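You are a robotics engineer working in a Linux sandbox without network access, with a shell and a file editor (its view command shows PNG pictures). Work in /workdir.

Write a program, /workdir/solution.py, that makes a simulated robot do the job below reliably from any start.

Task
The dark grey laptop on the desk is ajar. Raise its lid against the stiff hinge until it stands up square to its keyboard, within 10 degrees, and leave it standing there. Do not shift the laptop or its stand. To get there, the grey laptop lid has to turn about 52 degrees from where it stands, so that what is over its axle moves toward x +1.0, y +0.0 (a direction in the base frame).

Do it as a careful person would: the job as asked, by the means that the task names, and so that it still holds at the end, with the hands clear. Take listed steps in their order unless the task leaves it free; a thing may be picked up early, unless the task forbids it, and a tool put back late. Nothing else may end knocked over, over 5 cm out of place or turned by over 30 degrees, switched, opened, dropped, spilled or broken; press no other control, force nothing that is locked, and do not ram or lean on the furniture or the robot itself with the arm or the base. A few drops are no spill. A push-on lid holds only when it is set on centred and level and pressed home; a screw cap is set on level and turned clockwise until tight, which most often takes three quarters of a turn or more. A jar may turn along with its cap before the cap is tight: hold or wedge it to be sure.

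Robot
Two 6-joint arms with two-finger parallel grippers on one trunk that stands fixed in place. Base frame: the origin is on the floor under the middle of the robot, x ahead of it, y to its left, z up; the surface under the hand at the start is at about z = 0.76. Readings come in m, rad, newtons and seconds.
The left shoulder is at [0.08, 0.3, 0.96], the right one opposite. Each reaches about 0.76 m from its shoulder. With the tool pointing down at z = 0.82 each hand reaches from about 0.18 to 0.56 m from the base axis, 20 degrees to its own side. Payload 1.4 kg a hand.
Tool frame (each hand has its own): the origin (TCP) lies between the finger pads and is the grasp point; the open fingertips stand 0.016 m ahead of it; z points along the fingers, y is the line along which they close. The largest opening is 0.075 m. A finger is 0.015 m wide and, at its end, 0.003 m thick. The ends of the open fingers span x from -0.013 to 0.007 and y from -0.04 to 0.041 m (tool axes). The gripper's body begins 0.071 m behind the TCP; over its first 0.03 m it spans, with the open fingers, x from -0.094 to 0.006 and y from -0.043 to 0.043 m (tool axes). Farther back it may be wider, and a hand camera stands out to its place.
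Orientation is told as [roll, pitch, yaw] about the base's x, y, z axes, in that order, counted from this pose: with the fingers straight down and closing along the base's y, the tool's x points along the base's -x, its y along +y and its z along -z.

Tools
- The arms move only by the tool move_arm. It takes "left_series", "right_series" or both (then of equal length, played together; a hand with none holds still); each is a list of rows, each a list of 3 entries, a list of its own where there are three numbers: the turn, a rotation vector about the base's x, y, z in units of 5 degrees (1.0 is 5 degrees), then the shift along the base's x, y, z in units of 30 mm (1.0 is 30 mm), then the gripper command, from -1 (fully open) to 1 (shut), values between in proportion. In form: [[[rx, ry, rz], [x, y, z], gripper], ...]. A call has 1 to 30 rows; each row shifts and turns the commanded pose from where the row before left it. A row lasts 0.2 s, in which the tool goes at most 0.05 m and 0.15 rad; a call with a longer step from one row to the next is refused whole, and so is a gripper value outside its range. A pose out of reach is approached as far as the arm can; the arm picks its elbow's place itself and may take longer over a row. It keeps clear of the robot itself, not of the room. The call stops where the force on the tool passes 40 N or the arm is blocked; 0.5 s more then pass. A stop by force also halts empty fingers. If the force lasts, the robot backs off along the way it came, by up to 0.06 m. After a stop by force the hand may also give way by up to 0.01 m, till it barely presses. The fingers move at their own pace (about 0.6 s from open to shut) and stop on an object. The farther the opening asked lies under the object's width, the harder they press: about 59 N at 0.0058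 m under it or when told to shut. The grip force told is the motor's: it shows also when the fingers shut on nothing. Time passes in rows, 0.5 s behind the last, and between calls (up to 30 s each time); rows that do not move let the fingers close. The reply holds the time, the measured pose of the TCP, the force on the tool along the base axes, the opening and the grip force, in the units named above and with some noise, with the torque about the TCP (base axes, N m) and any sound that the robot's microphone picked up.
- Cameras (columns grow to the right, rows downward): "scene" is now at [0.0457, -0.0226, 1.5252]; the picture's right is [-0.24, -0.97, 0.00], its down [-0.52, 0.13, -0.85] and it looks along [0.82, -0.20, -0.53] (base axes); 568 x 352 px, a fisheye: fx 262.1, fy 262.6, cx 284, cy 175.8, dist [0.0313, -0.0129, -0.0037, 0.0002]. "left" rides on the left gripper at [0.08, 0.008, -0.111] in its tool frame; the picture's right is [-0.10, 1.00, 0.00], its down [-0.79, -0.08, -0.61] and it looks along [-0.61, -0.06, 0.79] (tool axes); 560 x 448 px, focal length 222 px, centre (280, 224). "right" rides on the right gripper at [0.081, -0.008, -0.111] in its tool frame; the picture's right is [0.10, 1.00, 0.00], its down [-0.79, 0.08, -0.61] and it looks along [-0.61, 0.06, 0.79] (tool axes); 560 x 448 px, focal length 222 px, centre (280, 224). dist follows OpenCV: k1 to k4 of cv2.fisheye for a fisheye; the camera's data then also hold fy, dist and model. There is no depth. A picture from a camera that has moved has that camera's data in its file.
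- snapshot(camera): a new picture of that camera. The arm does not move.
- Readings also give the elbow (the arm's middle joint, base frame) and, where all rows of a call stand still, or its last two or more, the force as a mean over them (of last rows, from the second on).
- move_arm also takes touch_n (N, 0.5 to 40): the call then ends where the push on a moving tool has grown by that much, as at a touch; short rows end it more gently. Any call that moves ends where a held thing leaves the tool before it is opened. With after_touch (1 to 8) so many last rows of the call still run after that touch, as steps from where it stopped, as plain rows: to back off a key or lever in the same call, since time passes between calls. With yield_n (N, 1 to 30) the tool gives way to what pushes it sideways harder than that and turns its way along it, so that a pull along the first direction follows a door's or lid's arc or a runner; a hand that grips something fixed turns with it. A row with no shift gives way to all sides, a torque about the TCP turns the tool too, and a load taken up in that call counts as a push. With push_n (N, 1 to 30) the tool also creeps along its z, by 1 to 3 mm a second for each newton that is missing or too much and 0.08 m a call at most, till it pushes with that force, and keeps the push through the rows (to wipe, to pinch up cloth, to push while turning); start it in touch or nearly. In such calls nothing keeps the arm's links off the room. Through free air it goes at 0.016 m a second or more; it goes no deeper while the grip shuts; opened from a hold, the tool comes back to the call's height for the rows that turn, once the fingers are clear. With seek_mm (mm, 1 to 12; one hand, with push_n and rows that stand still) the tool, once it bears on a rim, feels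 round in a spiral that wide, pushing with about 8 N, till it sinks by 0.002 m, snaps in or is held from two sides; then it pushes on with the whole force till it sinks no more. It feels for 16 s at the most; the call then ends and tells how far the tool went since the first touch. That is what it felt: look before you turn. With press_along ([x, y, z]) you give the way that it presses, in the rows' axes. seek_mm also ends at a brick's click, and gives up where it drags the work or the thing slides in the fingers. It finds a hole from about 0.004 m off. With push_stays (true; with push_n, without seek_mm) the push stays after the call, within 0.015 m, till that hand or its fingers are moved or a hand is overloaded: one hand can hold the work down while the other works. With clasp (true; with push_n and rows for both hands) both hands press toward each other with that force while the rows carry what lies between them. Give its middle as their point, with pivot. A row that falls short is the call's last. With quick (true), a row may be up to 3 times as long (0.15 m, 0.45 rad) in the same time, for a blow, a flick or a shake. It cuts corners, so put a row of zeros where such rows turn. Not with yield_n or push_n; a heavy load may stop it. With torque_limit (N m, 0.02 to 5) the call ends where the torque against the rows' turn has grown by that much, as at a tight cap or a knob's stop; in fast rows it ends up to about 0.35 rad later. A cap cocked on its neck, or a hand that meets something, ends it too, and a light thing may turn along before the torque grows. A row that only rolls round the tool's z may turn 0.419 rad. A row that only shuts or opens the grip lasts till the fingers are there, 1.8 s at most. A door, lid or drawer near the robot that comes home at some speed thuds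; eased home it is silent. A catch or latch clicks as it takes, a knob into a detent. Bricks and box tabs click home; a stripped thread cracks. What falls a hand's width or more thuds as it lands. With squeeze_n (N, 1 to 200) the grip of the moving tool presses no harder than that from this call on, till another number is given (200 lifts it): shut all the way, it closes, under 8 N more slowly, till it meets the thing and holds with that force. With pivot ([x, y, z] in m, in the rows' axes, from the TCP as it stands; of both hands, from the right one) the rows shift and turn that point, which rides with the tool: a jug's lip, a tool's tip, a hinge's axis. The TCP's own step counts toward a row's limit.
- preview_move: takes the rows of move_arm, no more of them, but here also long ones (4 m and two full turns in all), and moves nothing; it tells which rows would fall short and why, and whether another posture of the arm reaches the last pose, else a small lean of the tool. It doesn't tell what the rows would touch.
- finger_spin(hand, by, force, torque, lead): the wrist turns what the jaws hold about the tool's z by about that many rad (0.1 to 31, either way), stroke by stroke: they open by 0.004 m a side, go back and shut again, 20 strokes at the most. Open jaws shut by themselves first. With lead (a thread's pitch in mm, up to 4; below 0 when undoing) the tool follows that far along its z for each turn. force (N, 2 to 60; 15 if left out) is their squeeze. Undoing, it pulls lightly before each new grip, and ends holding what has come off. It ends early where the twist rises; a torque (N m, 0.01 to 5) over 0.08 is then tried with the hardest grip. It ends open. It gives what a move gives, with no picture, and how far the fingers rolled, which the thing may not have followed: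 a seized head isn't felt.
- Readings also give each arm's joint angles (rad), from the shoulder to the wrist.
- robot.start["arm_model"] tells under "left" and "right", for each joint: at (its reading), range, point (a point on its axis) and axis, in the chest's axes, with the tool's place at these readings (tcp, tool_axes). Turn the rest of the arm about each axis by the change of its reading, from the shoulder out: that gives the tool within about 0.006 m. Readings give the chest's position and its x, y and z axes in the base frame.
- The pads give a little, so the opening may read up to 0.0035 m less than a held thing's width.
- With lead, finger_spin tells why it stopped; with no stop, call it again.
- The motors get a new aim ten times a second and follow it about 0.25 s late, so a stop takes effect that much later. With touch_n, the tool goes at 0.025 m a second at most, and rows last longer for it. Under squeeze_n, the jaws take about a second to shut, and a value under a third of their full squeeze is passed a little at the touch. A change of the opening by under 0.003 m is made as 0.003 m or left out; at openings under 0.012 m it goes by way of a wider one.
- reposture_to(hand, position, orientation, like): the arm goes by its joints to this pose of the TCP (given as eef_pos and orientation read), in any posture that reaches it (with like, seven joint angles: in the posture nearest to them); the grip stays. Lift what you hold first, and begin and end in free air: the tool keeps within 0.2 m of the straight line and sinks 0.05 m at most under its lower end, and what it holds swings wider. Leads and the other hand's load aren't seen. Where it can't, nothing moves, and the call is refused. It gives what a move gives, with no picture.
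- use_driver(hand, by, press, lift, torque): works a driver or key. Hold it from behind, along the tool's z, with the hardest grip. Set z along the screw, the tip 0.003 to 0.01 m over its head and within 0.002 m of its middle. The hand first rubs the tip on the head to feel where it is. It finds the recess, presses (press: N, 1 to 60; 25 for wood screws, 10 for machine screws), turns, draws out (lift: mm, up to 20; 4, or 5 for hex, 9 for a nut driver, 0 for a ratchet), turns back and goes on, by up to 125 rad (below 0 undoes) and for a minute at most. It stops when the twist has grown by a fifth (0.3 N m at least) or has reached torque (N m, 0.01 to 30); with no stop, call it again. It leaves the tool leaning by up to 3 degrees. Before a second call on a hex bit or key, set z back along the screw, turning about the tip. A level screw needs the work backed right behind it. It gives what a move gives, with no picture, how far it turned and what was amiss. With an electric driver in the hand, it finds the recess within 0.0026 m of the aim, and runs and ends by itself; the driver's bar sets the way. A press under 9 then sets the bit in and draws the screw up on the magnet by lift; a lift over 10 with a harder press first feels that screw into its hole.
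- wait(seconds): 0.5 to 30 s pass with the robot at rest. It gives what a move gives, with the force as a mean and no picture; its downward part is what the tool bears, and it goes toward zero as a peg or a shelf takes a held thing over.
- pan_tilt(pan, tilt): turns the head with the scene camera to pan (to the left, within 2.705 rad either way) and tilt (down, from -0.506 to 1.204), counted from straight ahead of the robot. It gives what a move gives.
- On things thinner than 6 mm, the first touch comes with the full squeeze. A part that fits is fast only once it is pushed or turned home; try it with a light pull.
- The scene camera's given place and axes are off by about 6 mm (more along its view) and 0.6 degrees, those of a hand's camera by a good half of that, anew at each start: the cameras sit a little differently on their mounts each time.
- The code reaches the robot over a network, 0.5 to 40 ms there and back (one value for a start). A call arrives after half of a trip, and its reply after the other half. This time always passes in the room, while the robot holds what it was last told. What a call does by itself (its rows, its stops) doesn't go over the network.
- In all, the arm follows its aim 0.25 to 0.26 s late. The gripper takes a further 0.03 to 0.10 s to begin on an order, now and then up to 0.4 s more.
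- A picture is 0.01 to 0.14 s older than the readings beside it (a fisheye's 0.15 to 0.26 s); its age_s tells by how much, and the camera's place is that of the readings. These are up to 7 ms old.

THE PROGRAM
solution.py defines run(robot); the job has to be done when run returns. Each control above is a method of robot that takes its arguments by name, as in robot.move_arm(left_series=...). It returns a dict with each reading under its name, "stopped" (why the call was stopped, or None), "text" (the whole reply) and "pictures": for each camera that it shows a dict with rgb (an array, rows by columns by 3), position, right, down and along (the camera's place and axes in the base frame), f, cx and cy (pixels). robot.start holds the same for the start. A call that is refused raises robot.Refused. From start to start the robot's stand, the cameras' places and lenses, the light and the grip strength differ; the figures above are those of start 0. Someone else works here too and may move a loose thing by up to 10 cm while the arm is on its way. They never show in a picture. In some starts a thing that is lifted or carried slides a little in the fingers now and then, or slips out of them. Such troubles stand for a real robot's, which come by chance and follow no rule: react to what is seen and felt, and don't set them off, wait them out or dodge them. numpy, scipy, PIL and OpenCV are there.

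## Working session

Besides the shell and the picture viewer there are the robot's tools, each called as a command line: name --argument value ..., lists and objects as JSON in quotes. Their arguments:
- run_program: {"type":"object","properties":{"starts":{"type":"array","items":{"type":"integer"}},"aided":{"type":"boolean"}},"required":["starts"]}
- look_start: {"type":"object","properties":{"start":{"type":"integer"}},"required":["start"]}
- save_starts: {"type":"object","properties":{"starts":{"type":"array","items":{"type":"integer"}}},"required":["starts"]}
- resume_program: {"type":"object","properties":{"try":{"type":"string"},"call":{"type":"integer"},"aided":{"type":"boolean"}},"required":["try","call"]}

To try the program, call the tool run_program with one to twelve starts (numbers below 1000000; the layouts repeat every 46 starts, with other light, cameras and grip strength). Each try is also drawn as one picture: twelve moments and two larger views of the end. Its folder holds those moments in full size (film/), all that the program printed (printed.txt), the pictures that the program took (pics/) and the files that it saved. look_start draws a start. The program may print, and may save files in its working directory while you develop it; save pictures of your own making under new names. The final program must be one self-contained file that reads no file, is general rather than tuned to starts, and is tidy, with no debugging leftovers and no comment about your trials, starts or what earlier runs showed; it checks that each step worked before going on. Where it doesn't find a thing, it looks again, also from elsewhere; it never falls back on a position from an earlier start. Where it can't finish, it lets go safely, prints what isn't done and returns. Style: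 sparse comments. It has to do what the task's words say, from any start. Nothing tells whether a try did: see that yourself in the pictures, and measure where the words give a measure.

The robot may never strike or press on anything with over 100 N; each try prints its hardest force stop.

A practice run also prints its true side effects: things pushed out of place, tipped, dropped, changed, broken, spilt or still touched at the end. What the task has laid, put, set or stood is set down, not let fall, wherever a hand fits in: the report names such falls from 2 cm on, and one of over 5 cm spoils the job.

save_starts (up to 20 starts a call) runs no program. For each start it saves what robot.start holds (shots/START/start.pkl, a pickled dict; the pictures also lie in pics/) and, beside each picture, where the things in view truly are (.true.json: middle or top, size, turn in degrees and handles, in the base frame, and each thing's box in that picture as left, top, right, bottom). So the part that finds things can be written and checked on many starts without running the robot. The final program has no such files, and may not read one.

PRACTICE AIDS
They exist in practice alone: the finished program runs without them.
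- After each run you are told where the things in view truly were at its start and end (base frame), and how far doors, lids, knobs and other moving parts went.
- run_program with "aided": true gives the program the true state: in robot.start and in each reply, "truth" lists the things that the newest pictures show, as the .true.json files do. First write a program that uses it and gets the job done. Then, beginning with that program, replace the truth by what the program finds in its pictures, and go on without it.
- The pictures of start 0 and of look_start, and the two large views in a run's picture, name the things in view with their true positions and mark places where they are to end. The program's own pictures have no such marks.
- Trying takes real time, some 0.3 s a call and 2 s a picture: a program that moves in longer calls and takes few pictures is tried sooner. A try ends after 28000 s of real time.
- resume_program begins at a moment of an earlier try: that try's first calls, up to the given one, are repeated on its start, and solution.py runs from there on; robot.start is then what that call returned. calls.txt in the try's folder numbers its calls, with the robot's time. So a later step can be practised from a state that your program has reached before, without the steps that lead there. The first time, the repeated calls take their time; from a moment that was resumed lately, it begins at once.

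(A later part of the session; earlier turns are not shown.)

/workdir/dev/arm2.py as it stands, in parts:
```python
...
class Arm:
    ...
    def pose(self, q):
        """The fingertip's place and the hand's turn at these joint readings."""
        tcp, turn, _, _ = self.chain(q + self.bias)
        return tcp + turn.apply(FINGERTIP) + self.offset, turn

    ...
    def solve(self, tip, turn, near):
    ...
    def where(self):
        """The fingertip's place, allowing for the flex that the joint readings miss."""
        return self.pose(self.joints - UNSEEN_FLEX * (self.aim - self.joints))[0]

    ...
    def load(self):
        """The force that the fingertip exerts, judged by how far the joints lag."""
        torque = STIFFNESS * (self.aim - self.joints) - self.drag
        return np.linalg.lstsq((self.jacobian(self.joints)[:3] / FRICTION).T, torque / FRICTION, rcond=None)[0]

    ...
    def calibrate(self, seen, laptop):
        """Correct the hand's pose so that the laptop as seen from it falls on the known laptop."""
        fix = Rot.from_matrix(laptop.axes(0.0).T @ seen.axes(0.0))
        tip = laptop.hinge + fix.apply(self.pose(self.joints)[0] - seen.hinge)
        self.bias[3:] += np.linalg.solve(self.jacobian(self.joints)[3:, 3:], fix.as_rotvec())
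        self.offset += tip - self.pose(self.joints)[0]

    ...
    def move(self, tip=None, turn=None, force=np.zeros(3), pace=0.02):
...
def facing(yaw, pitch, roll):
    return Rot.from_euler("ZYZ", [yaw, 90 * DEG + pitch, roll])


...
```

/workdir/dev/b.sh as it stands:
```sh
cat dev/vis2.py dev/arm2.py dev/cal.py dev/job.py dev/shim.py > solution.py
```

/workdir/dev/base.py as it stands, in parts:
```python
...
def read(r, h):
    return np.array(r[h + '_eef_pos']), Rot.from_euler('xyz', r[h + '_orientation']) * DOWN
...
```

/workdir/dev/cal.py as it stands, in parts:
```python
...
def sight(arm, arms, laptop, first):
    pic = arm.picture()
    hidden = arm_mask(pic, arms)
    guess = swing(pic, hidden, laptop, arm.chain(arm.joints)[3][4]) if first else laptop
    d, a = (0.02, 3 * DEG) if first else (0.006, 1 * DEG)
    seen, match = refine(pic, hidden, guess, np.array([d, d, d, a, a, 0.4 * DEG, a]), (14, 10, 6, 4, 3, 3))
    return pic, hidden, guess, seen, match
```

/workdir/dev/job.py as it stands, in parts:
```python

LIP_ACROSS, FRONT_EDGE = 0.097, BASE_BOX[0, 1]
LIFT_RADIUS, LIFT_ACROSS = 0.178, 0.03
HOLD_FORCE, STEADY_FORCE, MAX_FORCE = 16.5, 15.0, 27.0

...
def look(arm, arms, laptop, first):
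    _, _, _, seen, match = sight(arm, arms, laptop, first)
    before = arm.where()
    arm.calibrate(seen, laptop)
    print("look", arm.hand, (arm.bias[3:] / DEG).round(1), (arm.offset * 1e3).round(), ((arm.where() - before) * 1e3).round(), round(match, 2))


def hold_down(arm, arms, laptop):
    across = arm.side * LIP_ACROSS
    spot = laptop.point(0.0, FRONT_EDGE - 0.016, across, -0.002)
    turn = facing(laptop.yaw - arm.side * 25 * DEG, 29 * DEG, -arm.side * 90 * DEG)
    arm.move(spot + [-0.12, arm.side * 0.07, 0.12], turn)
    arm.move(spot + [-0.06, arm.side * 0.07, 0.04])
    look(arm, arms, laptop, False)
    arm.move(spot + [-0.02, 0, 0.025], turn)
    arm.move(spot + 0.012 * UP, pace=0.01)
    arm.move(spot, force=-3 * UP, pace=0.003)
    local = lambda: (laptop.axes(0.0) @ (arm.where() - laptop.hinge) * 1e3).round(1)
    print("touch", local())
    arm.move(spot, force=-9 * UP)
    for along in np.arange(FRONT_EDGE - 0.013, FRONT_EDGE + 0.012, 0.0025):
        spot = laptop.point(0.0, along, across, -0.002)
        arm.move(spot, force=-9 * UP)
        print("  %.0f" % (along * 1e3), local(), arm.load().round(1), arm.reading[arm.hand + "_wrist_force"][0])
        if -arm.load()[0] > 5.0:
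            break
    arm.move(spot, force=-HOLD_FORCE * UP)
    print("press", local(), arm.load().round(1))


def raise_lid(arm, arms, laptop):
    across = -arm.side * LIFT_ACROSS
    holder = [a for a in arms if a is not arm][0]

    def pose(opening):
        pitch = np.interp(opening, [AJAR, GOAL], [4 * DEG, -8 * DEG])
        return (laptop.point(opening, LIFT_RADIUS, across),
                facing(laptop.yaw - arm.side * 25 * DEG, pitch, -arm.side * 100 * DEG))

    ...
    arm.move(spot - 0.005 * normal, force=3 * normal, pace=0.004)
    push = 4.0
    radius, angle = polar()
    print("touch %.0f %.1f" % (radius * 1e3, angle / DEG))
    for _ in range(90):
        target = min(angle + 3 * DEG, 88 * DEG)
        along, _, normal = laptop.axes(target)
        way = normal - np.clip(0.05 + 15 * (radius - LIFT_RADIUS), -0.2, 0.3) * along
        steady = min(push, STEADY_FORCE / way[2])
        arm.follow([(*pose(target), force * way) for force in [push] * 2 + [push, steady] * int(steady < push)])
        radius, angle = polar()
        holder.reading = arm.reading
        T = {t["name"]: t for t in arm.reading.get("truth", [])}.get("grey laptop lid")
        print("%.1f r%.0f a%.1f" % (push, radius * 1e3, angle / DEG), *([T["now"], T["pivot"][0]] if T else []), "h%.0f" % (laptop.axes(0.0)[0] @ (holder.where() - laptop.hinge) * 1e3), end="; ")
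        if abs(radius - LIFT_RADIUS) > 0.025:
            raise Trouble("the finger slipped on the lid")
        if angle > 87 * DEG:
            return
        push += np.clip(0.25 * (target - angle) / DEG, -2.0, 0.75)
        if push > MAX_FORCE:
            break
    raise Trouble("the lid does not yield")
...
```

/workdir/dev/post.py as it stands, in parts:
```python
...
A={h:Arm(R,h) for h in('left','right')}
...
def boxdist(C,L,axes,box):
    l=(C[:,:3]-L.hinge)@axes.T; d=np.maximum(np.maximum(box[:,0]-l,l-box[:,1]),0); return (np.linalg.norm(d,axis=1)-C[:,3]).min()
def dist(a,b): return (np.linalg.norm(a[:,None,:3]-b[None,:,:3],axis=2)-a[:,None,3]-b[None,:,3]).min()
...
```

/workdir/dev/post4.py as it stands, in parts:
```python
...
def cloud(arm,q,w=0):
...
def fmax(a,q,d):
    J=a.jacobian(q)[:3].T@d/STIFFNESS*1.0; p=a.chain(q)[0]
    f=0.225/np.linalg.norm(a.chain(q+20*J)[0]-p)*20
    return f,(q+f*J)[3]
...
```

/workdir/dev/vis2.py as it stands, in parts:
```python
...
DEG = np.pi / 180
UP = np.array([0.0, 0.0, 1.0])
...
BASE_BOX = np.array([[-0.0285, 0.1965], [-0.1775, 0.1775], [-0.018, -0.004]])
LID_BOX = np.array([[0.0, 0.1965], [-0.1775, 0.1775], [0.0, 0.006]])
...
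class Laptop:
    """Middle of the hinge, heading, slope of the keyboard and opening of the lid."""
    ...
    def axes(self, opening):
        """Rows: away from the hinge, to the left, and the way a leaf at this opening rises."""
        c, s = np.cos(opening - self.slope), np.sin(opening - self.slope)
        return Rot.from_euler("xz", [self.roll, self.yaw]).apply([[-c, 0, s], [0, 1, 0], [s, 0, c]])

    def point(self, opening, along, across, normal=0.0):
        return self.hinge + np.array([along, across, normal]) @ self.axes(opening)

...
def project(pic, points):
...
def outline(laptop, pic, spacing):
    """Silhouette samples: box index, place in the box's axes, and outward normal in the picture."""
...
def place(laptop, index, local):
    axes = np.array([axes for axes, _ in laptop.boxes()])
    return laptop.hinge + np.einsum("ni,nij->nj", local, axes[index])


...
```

View /tmp/m.png

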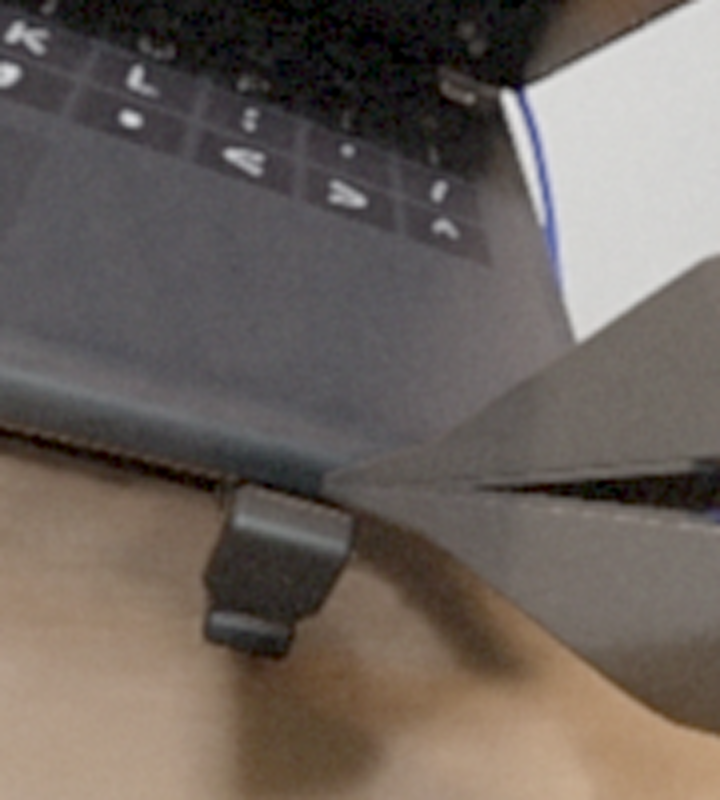

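```bash
cd /workdir && cat > /tmp/p.py <<'EOF'
exec(open('/workdir/dev/post4.py').read().split("if __name__=='__main__':\n  for y,hn")[0])
for y in (-0.059,):
    L=Laptop(.811,y,.87,-.03,23*DEG,38*DEG); h,l=A['left'],A['right']; s=1
    h.tip=np.array([-.002,0,.016]); l.tip=np.array([0,0,.016])
    LC=[cloud(l,l.solve(L.point(o*DEG,.178,.03),facing(25*DEG,p*DEG,100*DEG),l.home)) for o,p in((30,4),(38,4),(50,1),(62,-2))]
    for roll in(90,70,50):
      for yaw in(40,55,70,80):
        for p in(24,32,40):
            at=L.point(0,.165,.07,-.002); T=facing(-yaw*DEG,p*DEG,-roll*DEG)
            try:q=h.solve(at,T,h.home)
            except Trouble: continue
            C=cloud(h,q); far=np.linalg.norm(C[:,:3]-at,axis=1)>.05
            cup=(np.linalg.norm(C[:,:2]-[.695,y+.37],axis=1)-C[:,3]).min()-.055
            b=boxdist(C[far],L,L.axes(0),BASE_BOX)*1e3; ld=min(boxdist(C,L,L.axes(o*DEG),LID_BOX) for o in(37,45,55))*1e3
            if b>3 and ld>5: print(roll,yaw,p,q.round(1),'e%.0f P %.1f lid %.0f base %.0f desk %.0f cup %.0f'%((h.pose(q)[1]*T.inv()).magnitude()/DEG,fmax(h,q,-UP)[0],ld,b,((C[:,2]-C[:,3])[far].min()-.76)*1e3,cup*1e3),(np.array([dist(C,c) for c in LC])*1e3).astype(int))
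EOF
python /tmp/p.py; for s in 0 9; do grep -A1 -E "^\[" runs/012_start$s/printed.txt | grep -B1 goal | grep -v "^--" | sed 's/.*\]  (/(/' | paste - - | cut -c1-170; done
```

```text
90 40 24 [ 0.3  1.1  1.4 -0.5  1.2  1.4] e0 P 19.5 lid 11 base 11 desk 40 cup 105 [23 42 65 88]
90 55 24 [ 0.2  1.3  1.1 -0.2  0.9  1.2] e0 P 22.3 lid 10 base 5 desk 40 cup 65 [ 49  63  82 101]
(50.0, [0.811, 0.041, 0.87], 0.03) ([0.738, 0.044, 0.827], 23)	  goal 48 r 0.1802 angle 49.7 effort 10.4 hold [-0.02   -0.     -0.0302]
(58.9, [0.812, 0.041, 0.87], 0.04) ([0.739, 0.043, 0.827], 23)	  goal 56 r 0.1822 angle 58.2 effort 10.3 hold [-0.02   -0.     -0.0302]
(66.5, [0.817, 0.04, 0.87], 0.04) ([0.745, 0.043, 0.827], 23)	  goal 64 r 0.1853 angle 66.4 effort 10.4 hold [-0.02   -0.     -0.0302]
(73.3, [0.817, 0.04, 0.87], 0.04) ([0.745, 0.043, 0.827], 23)	  goal 72 r 0.1858 angle 73.4 effort 10.4 hold [-0.02   -0.     -0.0302]
(80.3, [0.824, 0.041, 0.87], 0.04) ([0.751, 0.044, 0.827], 23)	  goal 80 r 0.1876 angle 81.7 effort 10.2 hold [-0.02   -0.     -0.0302]
(87.9, [0.824, 0.041, 0.87], 0.04) ([0.751, 0.044, 0.827], 23)	  goal 88 r 0.1882 angle 89.4 effort 9.9 hold [-0.02   -0.     -0.0302]
(49.6, [0.81, 0.041, 0.87], 0.03) ([0.738, 0.044, 0.827], 23)	  goal 48 r 0.1820 angle 48.3 effort 8.9 hold [-0.0173  0.0017 -0.0251]
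(59.0, [0.81, 0.041, 0.87], 0.03) ([0.738, 0.044, 0.827], 23)	  goal 56 r 0.1814 angle 57.0 effort 8.6 hold [-0.0173  0.0017 -0.0251]
(68.4, [0.81, 0.041, 0.87], 0.03) ([0.738, 0.044, 0.827], 23)	  goal 64 r 0.1849 angle 65.4 effort 8.8 hold [-0.0173  0.0017 -0.0251]
(76.8, [0.811, 0.041, 0.87], 0.03) ([0.738, 0.044, 0.827], 23)	  goal 72 r 0.1842 angle 73.2 effort 9.3 hold [-0.0173  0.0017 -0.0251]
(84.0, [0.815, 0.041, 0.87], 0.04) ([0.742, 0.044, 0.827], 23)	  goal 80 r 0.1856 angle 81.1 effort 9.1 hold [-0.0173  0.0017 -0.0251]
(89.7, [0.827, 0.042, 0.87], 0.04) ([0.754, 0.044, 0.827], 23)	  goal 88 r 0.1902 angle 89.5 effort 8.6 hold [-0.0173  0.0017 -0.0251]
```

```bash
cd /workdir && cat > /tmp/p.py <<'EOF'
exec(open('/workdir/dev/post4.py').read().split("if __name__=='__main__':\n  for y,hn")[0])
for y in (-0.059,-0.009):
    L=Laptop(.811,y,.87,-.03,23*DEG,38*DEG); h,l=A['left'],A['right']; s=1
    h.tip=np.array([0,0,.016]); l.tip=np.array([0,0,.016])
    LC=[cloud(l,l.solve(L.point(o*DEG,.178,.05),facing(25*DEG,p*DEG,100*DEG),l.home)) for o,p in((30,4),(38,4),(50,1),(90,-8))]
    for yaw in(55,65,75):
        for p in(30,35,40):
            at=L.point(0,.19,.0985,-.002); T=Rot.from_euler("ZY",[L.yaw,-L.slope])*facing(-yaw*DEG,p*DEG,-90*DEG)
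            try:q=h.solve(at,T,h.home)
            except Trouble: continue
            C=cloud(h,q); far=np.linalg.norm(C[:,:3]-at,axis=1)>.05
            cup=(np.linalg.norm(C[:,:2]-[.695,y+.37],axis=1)-C[:,3]).min()-.055
            b=boxdist(C[far],L,L.axes(0),BASE_BOX)*1e3; ld=min(boxdist(C,L,L.axes(o*DEG),LID_BOX) for o in(37,45,55))*1e3
            print(yaw,p,q.round(1),'e%.0f P %.1f lid %.0f base %.0f desk %.0f cup %.0f'%((h.pose(q)[1]*T.inv()).magnitude()/DEG,fmax(h,q,-UP+[-.4,0,0])[0],ld,b,((C[:,2]-C[:,3])[far].min()-.76)*1e3,cup*1e3),(np.array([dist(C,c) for c in LC])*1e3).astype(int))
EOF
python /tmp/p.py
```

```text
55 30 [ 0.2  1.2  1.4 -0.7  0.9  1. ] e0 P 20.0 lid 30 base 9 desk 16 cup 71 [ 88 109 128 154]
55 35 [ 0.2  1.1  1.4 -0.6  1.   1. ] e0 P 19.4 lid 22 base 12 desk 24 cup 74 [ 77  97 120 141]
55 40 [ 0.2  1.1  1.4 -0.4  1.1  0.9] e0 P 19.0 lid 14 base 16 desk 32 cup 77 [ 65  85 110 127]
65 30 [ 0.2  1.2  1.3 -0.4  0.8  0.9] e0 P 21.7 lid 17 base 9 desk 21 cup 45 [ 98 116 134 157]
65 35 [ 0.2  1.2  1.3 -0.3  0.9  0.8] e0 P 21.0 lid 9 base 12 desk 29 cup 51 [ 89 107 125 144]
65 40 [ 0.2  1.1  1.2 -0.2  0.9  0.8] e0 P 20.4 lid 4 base 16 desk 37 cup 58 [ 78  95 117 131]
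75 30 [ 0.2  1.3  1.  -0.1  0.7  0.6] e0 P 23.4 lid 5 base 9 desk 27 cup 27 [ 96 111 128 160]
75 35 [0.2 1.2 1.  0.  0.8 0.6] e0 P 22.6 lid 0 base 12 desk 35 cup 35 [ 93 103 119 150]
75 40 [0.2 1.2 1.  0.1 0.9 0.6] e0 P 22.0 lid 0 base 16 desk 43 cup 45 [ 89  95 111 137]
55 30 [ 0.1  1.1  1.5 -0.7  0.8  1. ] e0 P 21.8 lid 30 base 9 desk 16 cup 68 [ 88 109 128 156]
55 35 [ 0.1  1.1  1.5 -0.6  0.9  0.9] e0 P 21.0 lid 22 base 12 desk 24 cup 70 [ 77  97 120 143]
55 40 [ 0.1  1.1  1.5 -0.4  1.   0.9] e0 P 20.3 lid 14 base 16 desk 32 cup 74 [ 65  85 110 130]
65 30 [ 0.1  1.2  1.3 -0.4  0.7  0.8] e0 P 23.5 lid 17 base 9 desk 21 cup 41 [ 98 116 134 161]
65 35 [ 0.1  1.1  1.3 -0.3  0.8  0.7] e0 P 22.6 lid 9 base 12 desk 29 cup 46 [ 89 107 125 148]
65 40 [ 0.1  1.1  1.3 -0.2  0.9  0.7] e0 P 21.9 lid 4 base 16 desk 37 cup 53 [ 78  95 116 136]
75 30 [ 0.1  1.3  1.  -0.   0.6  0.5] e0 P 25.1 lid 5 base 9 desk 27 cup 22 [ 96 111 128 158]
75 35 [0.1 1.2 1.  0.1 0.7 0.5] e0 P 24.2 lid 0 base 12 desk 35 cup 31 [ 93 103 119 145]
75 40 [0.1 1.2 1.  0.2 0.8 0.5] e0 P 23.5 lid 0 base 16 desk 43 cup 41 [ 89  95 111 131]
```

```bash
cd /workdir && python - <<'EOF'
s=open('dev/job.py').read()
a=s.index('def hold_down'); b=s.index('def raise_lid')
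s=s[:a]+'''def hold_down(arm, arms, laptop):
    across = arm.side * LIP_ACROSS
    spot = laptop.point(0.0, FRONT_EDGE - 0.018, across, -0.002)
    turn = Rot.from_euler("ZY", [laptop.yaw, -laptop.slope]) * facing(-arm.side * 58 * DEG, 33 * DEG, -arm.side * 90 * DEG)
    arm.move(spot + [-0.13, arm.side * 0.11, 0.13], turn)
    arm.move(spot + [-0.08, arm.side * 0.125, 0.05])
    look(arm, arms, laptop, False)
    arm.move(spot + [-0.05, arm.side * 0.02, 0.015], turn)
    arm.move(spot + 0.009 * UP, pace=0.01)
    arm.move(spot, force=-3 * UP, pace=0.003)
    local = lambda: (laptop.axes(0.0) @ (arm.where() - laptop.hinge) * 1e3).round(1)
    print("touch", local())
    arm.move(spot, force=-9 * UP)
    for along in np.arange(FRONT_EDGE - 0.014, FRONT_EDGE + 0.012, 0.003):
        spot = laptop.point(0.0, along, across, -0.002)
        arm.move(spot, force=-9 * UP)
        print("  %.0f" % (along * 1e3), local(), arm.load().round(1), arm.reading[arm.hand + "_wrist_force"][0])
        if -arm.load()[0] > 5.0:
            break
    arm.seat = laptop.point(0.0, local()[0] / 1e3, across, -0.002)
    arm.move(arm.seat, force=-HOLD_FORCE * UP + [-4, 0, 0])
    print("press", local(), arm.load().round(1))
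    arm.robot.snapshot(camera=arm.hand)


'''+s[b:]
s=s.replace('0.097, BASE','0.0985, BASE').replace('0.178, 0.03','0.178, 0.05').replace('16.5, 15.0','18.0, 14.5')
s=s.replace('''        steady = min(push''','''        pull = -HOLD_FORCE * UP + [-3.5 - 0.35 * push * way[0], 0, 0]
        if abs(pull - holder.force)[0] > 0.8:
            holder.move(holder.seat, force=pull)
        steady = min(push''').replace('''"h%.0f" % (laptop.axes(0.0)[0] @ (holder.where() - laptop.hinge) * 1e3)''','''"h%.0f/%.0f" % tuple(laptop.axes(0.0)[:2] @ (holder.where() - laptop.hinge) * 1e3)''')
open('dev/job.py','w').write(s)
EOF
sh dev/b.sh
```

```text
(no output)
```

run_program --starts '[3]' --aided true

```text
start 3: the program ran to its end; ended at 87 s after 77 calls; force stops 0; side effects: none; picture: runs/020_start3/film.png
truly, at the start (base frame, m): grey laptop lid middle [0.718, 0.044, 0.898], turned to 38.0 degrees (shut 0.0, open 100.0); mouse pad middle [0.578, -0.278, 0.762], turned -98.0 degrees; computer mouse middle [0.615, -0.317, 0.781], turned -100.0 degrees; fineliner pen middle [0.671, 0.398, 0.841], turned -145.0 degrees; fineliner pen middle [0.666, 0.414, 0.844], turned 179.0 degrees; fineliner pen middle [0.685, 0.386, 0.85], turned -109.0 degrees; fineliner pen middle [0.671, 0.432, 0.847], turned 143.0 degrees; fineliner pen middle [0.686, 0.443, 0.85], turned 107.0 degrees; fineliner pen middle [0.719, 0.396, 0.85], turned -37.0 degrees; fineliner pen middle [0.704, 0.441, 0.841], turned 71.0 degrees; fineliner pen middle [0.725, 0.414, 0.847], turned -1.0 degrees; fineliner pen middle [0.719, 0.431, 0.844], turned 35.0 degrees; notepad middle [0.782, 0.29, 0.763], turned -96.0 degrees; grey laptop middle [0.738, 0.043, 0.827], turned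 -92.0 degrees; laptop stand middle [0.728, 0.044, 0.809], turned -92.0 degrees; laptop charging plug middle [0.831, 0.188, 0.882], turned -92.0 degrees
truly, at the end (base frame, m): grey laptop lid middle [0.746, 0.048, 0.93], turned to 59.9 degrees (shut 0.0, open 100.0); mouse pad middle [0.578, -0.278, 0.762], turned -98.0 degrees; grey laptop power key middle [0.82, -0.099, 0.859], slid to -0.0 (shut 0.0, open 0.002); computer mouse middle [0.615, -0.317, 0.781], turned -100.0 degrees; grey laptop middle [0.749, 0.048, 0.827], turned -85.0 degrees; fineliner pen middle [0.685, 0.386, 0.85], turned -109.0 degrees; fineliner pen middle [0.666, 0.414, 0.844], turned 179.0 degrees; laptop stand middle [0.739, 0.046, 0.809], turned -85.0 degrees; fineliner pen middle [0.671, 0.432, 0.847], turned 143.0 degrees; fineliner pen middle [0.725, 0.414, 0.847], turned -1.0 degrees; fineliner pen middle [0.719, 0.431, 0.844], turned 35.0 degrees; pen cup middle [0.695, 0.414, 0.807], turned -90.0 degrees; network cable middle [0.845, -0.304, 0.771]; notepad middle [0.782, 0.29, 0.763], turned -96.0 degrees
truly, parts that move: grey laptop lid turns from 0 (shut) to 100 (open) degrees: 38 at the start, 37.3 to 60 on the way, 59.9 at the end; grey laptop power key slides from 0 (shut) to 2 (open) mm: -0 at the start, -0 to -0 on the way, -0 at the end
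scene [0.8341 0.0441 0.8691] [-1.8914 22.6249 37.6584  0.2315] 0.93
look left [ 2.6  1.  -5.1] [27.  0. -1.] [20.  8. -9.] 0.75
look right [ 1.4 -0.8  2.5] [22. -5. -1.] [16. -3. -6.] 0.78
look right [ 2.4 -1.4  1.3] [33. -2.  3.] [8. 4. 2.] 0.76
touch [ 179.7 -100.1   -2.1]
  182 [183.7 -99.7  -1.7] [ 0.5  0.6 -9.5] 4.7
  186 [184.5 -99.1  -1.1] [ 0.2  0.3 -9.3] 3.1
  188 [ 185.3 -100.    -1.9] [-0.4  0.1 -9. ] 4.8
  192 [ 185.2 -100.4   -1.7] [-1.3 -0.4 -8.9] 6.2
  194 [ 184.4 -100.7   -1.5] [-2.3 -1.  -8.3] 5.9
  198 [ 184.5 -100.7   -0.9] [-3.4 -1.7 -7.9] 9.2
  200 [ 185.3 -101.9   -1.6] [-3.7 -1.6 -7.8] 7.5
  204 [ 186.3 -102.    -0.1] [-4.3 -1.9 -7.8] 8.4
  207 [ 187.4 -102.8   -0.7] [-4.4 -1.8 -7.8] 8.7
press [190.7 -99.8  -2.1] [ -2.9   1.2 -18.6]
look left [ 3.   0.9 -5.3] [29. -1. -1.] [ 2. -2. -3.] 0.81
touch 179 36.0
4.0 r179 a35.9 37.3 0.809 h191/-100; 4.8 r179 a36.2 37.3 0.809 h191/-100; 5.4 r180 a36.1 37.4 0.809 h191/-100; 6.2 r179 a36.0 37.4 0.809 h191/-100; 6.9 r180 a36.3 37.4 0.809 h191/-100; 7.6 r180 a36.3 37.4 0.809 h191/-100; 8.4 r179 a36.2 37.5 0.809 h191/-100; 9.1 r179 a36.3 37.5 0.809 h191/-100; 9.8 r179 a36.3 37.5 0.809 h191/-100; 10.6 r179 a36.2 37.6 0.809 h190/-100; 11.3 r179 a36.1 37.6 0.809 h190/-100; 12.1 r179 a36.3 37.7 0.809 h190/-100; 12.8 r179 a36.6 37.7 0.809 h190/-100; 13.5 r179 a36.8 37.8 0.809 h190/-100; 14.2 r179 a36.4 37.9 0.809 h190/-100; 14.9 r179 a37.4 37.9 0.809 h190/-100; 15.4 r179 a38.4 39.0 0.809 h190/-100; 15.9 r179 a39.3 40.2 0.81 h191/-99; 16.4 r177 a40.9 41.9 0.81 h191/-99; 16.8 r177 a43.5 44.1 0.81 h191/-99; 16.9 r177 a45.7 46.4 0.81 h191/-99; 17.1 r177 a49.2 49.6 0.81 h191/-99; 16.9 r175 a50.7 50.4 0.813 h191/-99; 17.3 r175 a52.5 52.7 0.813 h191/-99; 17.6 r176 a54.5 54.2 0.813 h191/-99; 17.9 r175 a57.1 56.8 0.813 h191/-99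; [62] l 69.6 [0.6473, 0.0054, 0.988] [-4.9, 1.1, -1.6] stopped in row 2 (left hand): the arm was blocked (hand on something outside); the commanded pose is now the measured one (60.0, [0.808, 0.038, 0.87], 0.03) ([0.736, 0.041, 0.827], 23)
TROUBLE the left arm was stopped: stopped in row 2 (left hand): the arm was blocked (hand on something outside); the commanded pose is now the measured one
scene [0.8094 0.0523 0.8611] [ 2.7095 22.8437 78.9561  0.4244] 0.5
scene [0.8089 0.0586 0.8612] [ 3.7002 22.892  73.7174  0.4695] 0.6
```

```bash
cd /workdir && cat > dev/moves.py <<'EOF'
import pickle,numpy as np,sys
S,L=pickle.load(open(sys.argv[1]+'/log.pkl','rb'))
last=None
for i,(n,k,r) in enumerate(L):
    T={t['name']:t for t in r.get('truth',[])}
    if 'grey laptop' in T and 'laptop stand' in T:
        b,s,l=T['grey laptop'],T['laptop stand'],T['grey laptop lid']
        cur=(b['centre'],b['tilt'],b['yaw'],s['centre'][:2],l['pivot'])
        h='left' if 'left_series' in k else 'right'
        if cur!=last: print(i+1,r['clock'],*cur,l['now'],h[0],r.get(h+'_eef_pos'),r.get(h+'_wrist_force'))
        last=cur
EOF
python dev/moves.py runs/020_start3
cat > dev/replay.py <<'EOF'
"""Replays the looks of logged runs with the current vision code and draws the fits."""
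import sys,pickle,types,glob,numpy as np
exec(open('/workdir/dev/vis2.py').read()+open('/workdir/dev/arm2.py').read()+open('/workdir/dev/cal.py').read())
np.set_printoptions(precision=1,suppress=True,linewidth=200)
ims=[]
for d in sys.argv[1:]:
    S,L=pickle.load(open(d+'/log.pkl','rb')); R=types.SimpleNamespace(start=S)
    A={h:Arm(R,h) for h in('left','right')}; cnt={'left':0,'right':0}
    T=[t for t in L[2][2]['truth'] if t['name']=='grey laptop lid'][0]; true=Laptop(*T['pivot'],-1.8*DEG,23*DEG,37.7*DEG)
    out={'left':[],'right':[]}
    for n,k,r in L:
        if n=='move_arm':
            for a in A.values(): a.reading=r
        if n=='snapshot' and k['camera']!='scene' and cnt[k['camera']]<2:
            h=k['camera']; a=A[h]; R.snapshot=lambda camera:r
            first=cnt[h]==0; cnt[h]+=1
            pic,hid,g,f,m=sight(a,A.values(),true,first); before=a.pose(a.joints)[0]; a.calibrate(f,true)
            out[h].append('%s %s %s%.2f'%(a.bias[3:]/DEG,(a.offset*1e3).round().astype(int),'' if first else 'd%s '%((a.pose(a.joints)[0]-before)*1e3).round().astype(int),m))
            im=np.ascontiguousarray(pic['rgb'][:,:,::-1]).copy(); im=(255*(im/255)**.7).astype(np.uint8); im[hid>0,1]=np.minimum(im[hid>0,1].astype(int)+40,255)
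            for M,c in((g,(0,0,255)),(f,(0,255,0))):
                ix,l,n=outline(M,pic,.008)
                for p in project(pic,place(M,ix,l)): cv2.circle(im,tuple(np.clip(p,-999,999).astype(int).tolist()),1,c,-1)
            ims.append(im)
    for h in out: print(d[-7:],h[0],' | '.join(out[h]))
cv2.imwrite('/tmp/m.png',np.vstack([np.hstack(ims[i:i+2]) for i in range(0,4,2)]))
EOF
python dev/replay.py runs/020_start3
```

```text
1 1.1 [0.738, 0.043, 0.827] 23 -92.0 [0.728, 0.044] [0.811, 0.041, 0.87] 38.0 r [0.3981, -0.2994, 0.8854] [0.1, -0.4, -0.3]
15 20.4 [0.738, 0.044, 0.827] 23 -92.0 [0.728, 0.044] [0.81, 0.041, 0.87] 37.9 r [0.6291, -0.0616, 0.8036] [-3.8, -1.5, 6.0]
23 26.8 [0.738, 0.043, 0.827] 23 -92.0 [0.727, 0.044] [0.81, 0.041, 0.87] 37.8 r [0.6212, -0.0631, 0.799] [7.5, 3.0, 5.1]
24 27.5 [0.737, 0.043, 0.827] 23 -92.0 [0.727, 0.043] [0.809, 0.04, 0.87] 37.6 r [0.619, -0.0629, 0.799] [8.4, 3.0, 5.7]
25 28.2 [0.736, 0.043, 0.827] 23 -92.0 [0.726, 0.043] [0.809, 0.04, 0.87] 37.6 r [0.6184, -0.0636, 0.7989] [8.7, 2.5, 4.2]
50 55.2 [0.737, 0.042, 0.827] 23 -92.0 [0.726, 0.043] [0.809, 0.04, 0.87] 39.0 l [0.6169, 0.0079, 0.9455] [-7.9, 0.8, -15.6]
52 57.2 [0.737, 0.042, 0.828] 23 -92.0 [0.726, 0.043] [0.81, 0.04, 0.871] 40.2 l [0.6182, 0.0076, 0.9488] [-7.7, 1.4, -12.3]
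53 58.5 [0.738, 0.042, 0.828] 23 -92.0 [0.726, 0.043] [0.81, 0.04, 0.871] 41.9 l [0.6203, 0.0073, 0.9538] [-3.5, -1.4, -14.5]
58 64.2 [0.74, 0.042, 0.829] 23 -91.0 [0.726, 0.043] [0.813, 0.041, 0.872] 50.4 l [0.6331, 0.0082, 0.9791] [-8.8, -0.3, -16.2]
62 69.6 [0.736, 0.041, 0.827] 23 -92.0 [0.725, 0.043] [0.808, 0.038, 0.87] 60.0 l [0.6473, 0.0054, 0.988] [-4.9, 1.1, -1.6]
68 78.2 [0.755, 0.051, 0.83] 23 -83.0 [0.739, 0.046] [0.827, 0.061, 0.873] 59.9 r [0.7545, -0.0434, 0.9125] [-18.2, -5.2, 0.0]
69 79.0 [0.756, 0.05, 0.83] 23 -82.0 [0.74, 0.046] [0.828, 0.061, 0.873] 59.9 r [0.7577, -0.0438, 0.9051] [-7.0, -2.3, -3.9]
70 80.8 [0.749, 0.048, 0.827] 23 -85.0 [0.739, 0.046] [0.821, 0.055, 0.87] 59.9 r [0.6372, -0.0431, 0.9627] [7.1, 0.5, -4.4]
_start3 l [ 2.3  1.  -4.9] [ 2 -2 -3] 0.75 | [ 2.6  0.9 -5.1] [ 6 -4 -4] d[ 3 -2 -3] 0.80
_start3 r [ 1.3 -0.7  2.2] [-1 -8 -1] 0.78 | [ 2.3 -1.4  1. ] [10 -5  4] d[8 4 3] 0.76
```

View /tmp/m.png

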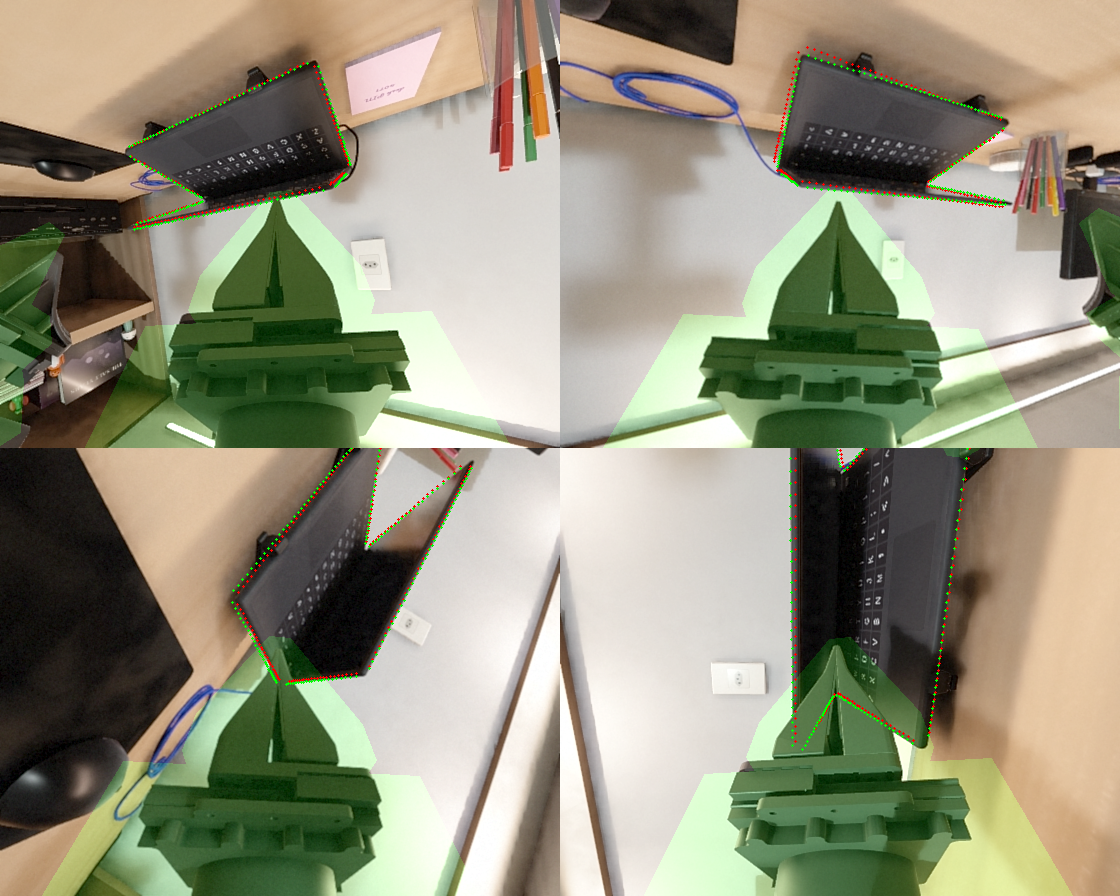

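```bash
cd /workdir && python - <<'EOF'
import pickle,numpy as np,cv2
S,L=pickle.load(open('runs/020_start3/log.pkl','rb'))
for i,(n,k,r) in enumerate(L):
    if 53<=i<=64:
        T={t['name']:t for t in r.get('truth',[])}; l=T['grey laptop lid']
        print(i+1,[a[0] for a in k],r['clock'],r.get('right_eef_pos'),r.get('right_wrist_force'),r.get('left_wrist_force'),l['now'],l['pivot'],l['axis'])
print(L[61][2]['text'][:60], [l for l in L[61][2]['text'].split('\n') if not l.startswith(('left_','right_','chest','head'))])
p=[r['pictures']['right'] for n,k,r in L if n=='snapshot' and k['camera']=='right']
g=lambda im,f:cv2.resize((255*(im[:,:,::-1]/255)**.55).astype(np.uint8),None,fx=f,fy=f,interpolation=cv2.INTER_CUBIC)
cv2.imwrite('/tmp/m.png',np.hstack([g(p[1]['rgb'][20:180,215:375],4),g(p[2]['rgb'][120:280,200:360],4)]))
EOF
```

```text
54 ['l'] 59.9 [0.6148, -0.0608, 0.7913] [5.8, -1.2, 19.1] [-3.7, -0.3, -15.1] 44.1 [0.81, 0.04, 0.871] [0.03, 1.0, 0.0]
55 ['l'] 61.2 [0.6148, -0.0607, 0.7913] [6.1, -0.3, 18.6] [-1.8, -3.3, -15.4] 46.4 [0.81, 0.04, 0.871] [0.03, 1.0, 0.0]
56 ['l'] 62.5 [0.6148, -0.0607, 0.7913] [5.9, -1.2, 18.3] [-4.7, 0.0, -14.4] 49.6 [0.81, 0.04, 0.871] [0.03, 1.0, -0.01]
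57 ['r'] 63.2 [0.6145, -0.0603, 0.7914] [8.5, -0.1, 18.2] [-5.0, -1.4, -15.7] 49.6 [0.81, 0.04, 0.871] [0.03, 1.0, -0.01]
58 ['l'] 64.2 [0.6144, -0.0603, 0.7914] [8.0, -0.6, 19.1] [-8.8, -0.3, -16.2] 50.4 [0.813, 0.041, 0.872] [0.02, 1.0, -0.01]
59 ['l'] 65.5 [0.6144, -0.0603, 0.7914] [8.1, -1.4, 17.9] [-8.8, 0.2, -13.8] 52.7 [0.813, 0.041, 0.872] [0.02, 1.0, -0.01]
60 ['l'] 66.8 [0.6144, -0.0603, 0.7914] [7.4, 0.4, 18.2] [-10.1, 0.4, -13.1] 54.2 [0.813, 0.041, 0.872] [0.02, 1.0, -0.01]
61 ['l'] 68.1 [0.6144, -0.0603, 0.7914] [8.0, -1.1, 18.1] [-5.0, -2.6, -15.6] 56.8 [0.813, 0.041, 0.872] [0.02, 1.0, -0.01]
62 ['l'] 69.6 [0.6215, -0.0615, 0.8099] [-5.6, -1.2, 2.5] [-4.9, 1.1, -1.6] 60.0 [0.808, 0.038, 0.87] [0.03, 1.0, 0.0]Traceback (most recent call last):
  File "<stdin>", line 6, in <module>
KeyError: 'clock'
```

View /tmp/m.png

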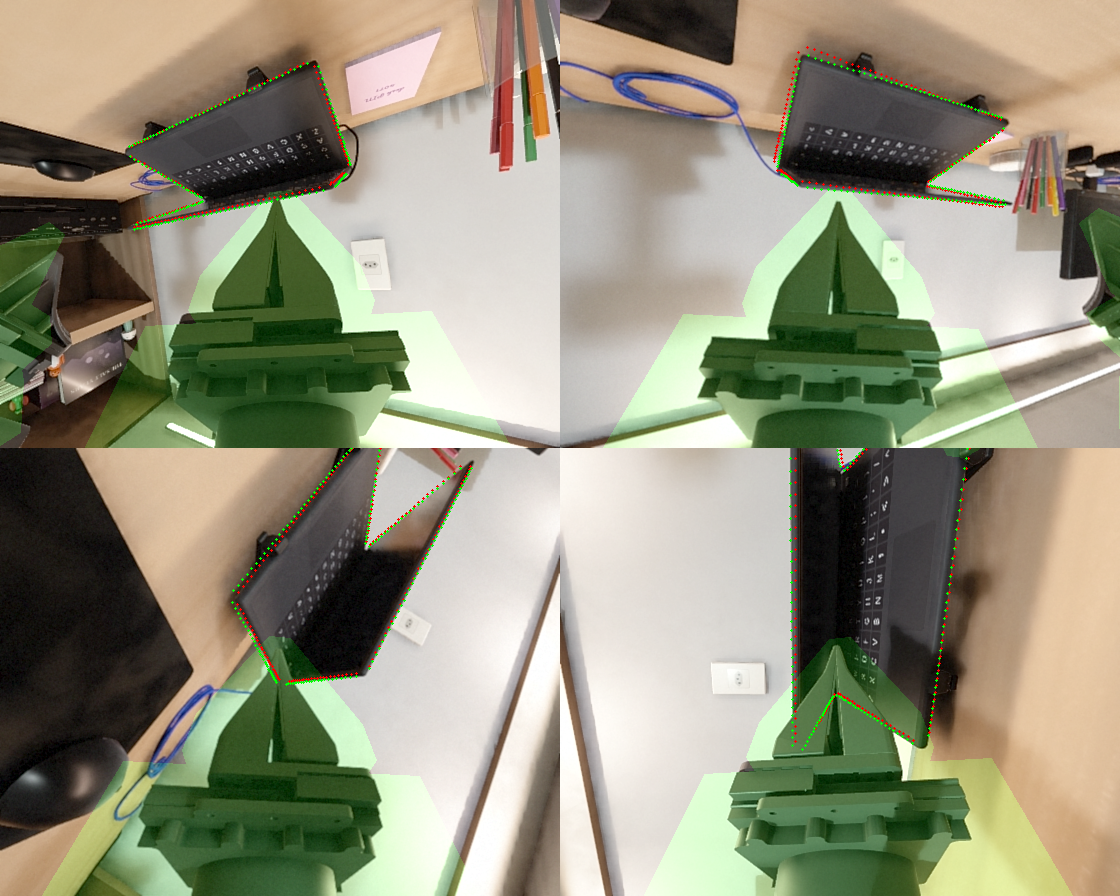

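```bash
cd /workdir && python - <<'EOF'
import pickle,numpy as np,cv2
S,L=pickle.load(open('runs/020_start3/log.pkl','rb'))
print([l for l in L[61][2]['text'].split('\n') if not l.startswith(('left_','right_','chest','head'))])
p=[r['pictures']['right'] for n,k,r in L if n=='snapshot' and k['camera']=='right']
q=[r['pictures']['left'] for n,k,r in L if n=='snapshot' and k['camera']=='left']
g=lambda im,f:cv2.resize((255*(im[:,:,::-1]/255)**.55).astype(np.uint8),None,fx=f,fy=f,interpolation=cv2.INTER_CUBIC)
cv2.imwrite('/tmp/m.png',np.hstack([g(p[1]['rgb'][20:180,215:375],3),g(p[2]['rgb'][140:260,220:340],4)]))
EOF
```

```text
['clock: 69.6', "left joints allow a turn about the tool's z of: [3.84, -0.175]", 'stops so far: 1', 'stopped in row 2 (left hand): the arm was blocked (hand on something outside); the commanded pose is now the measured one']
```

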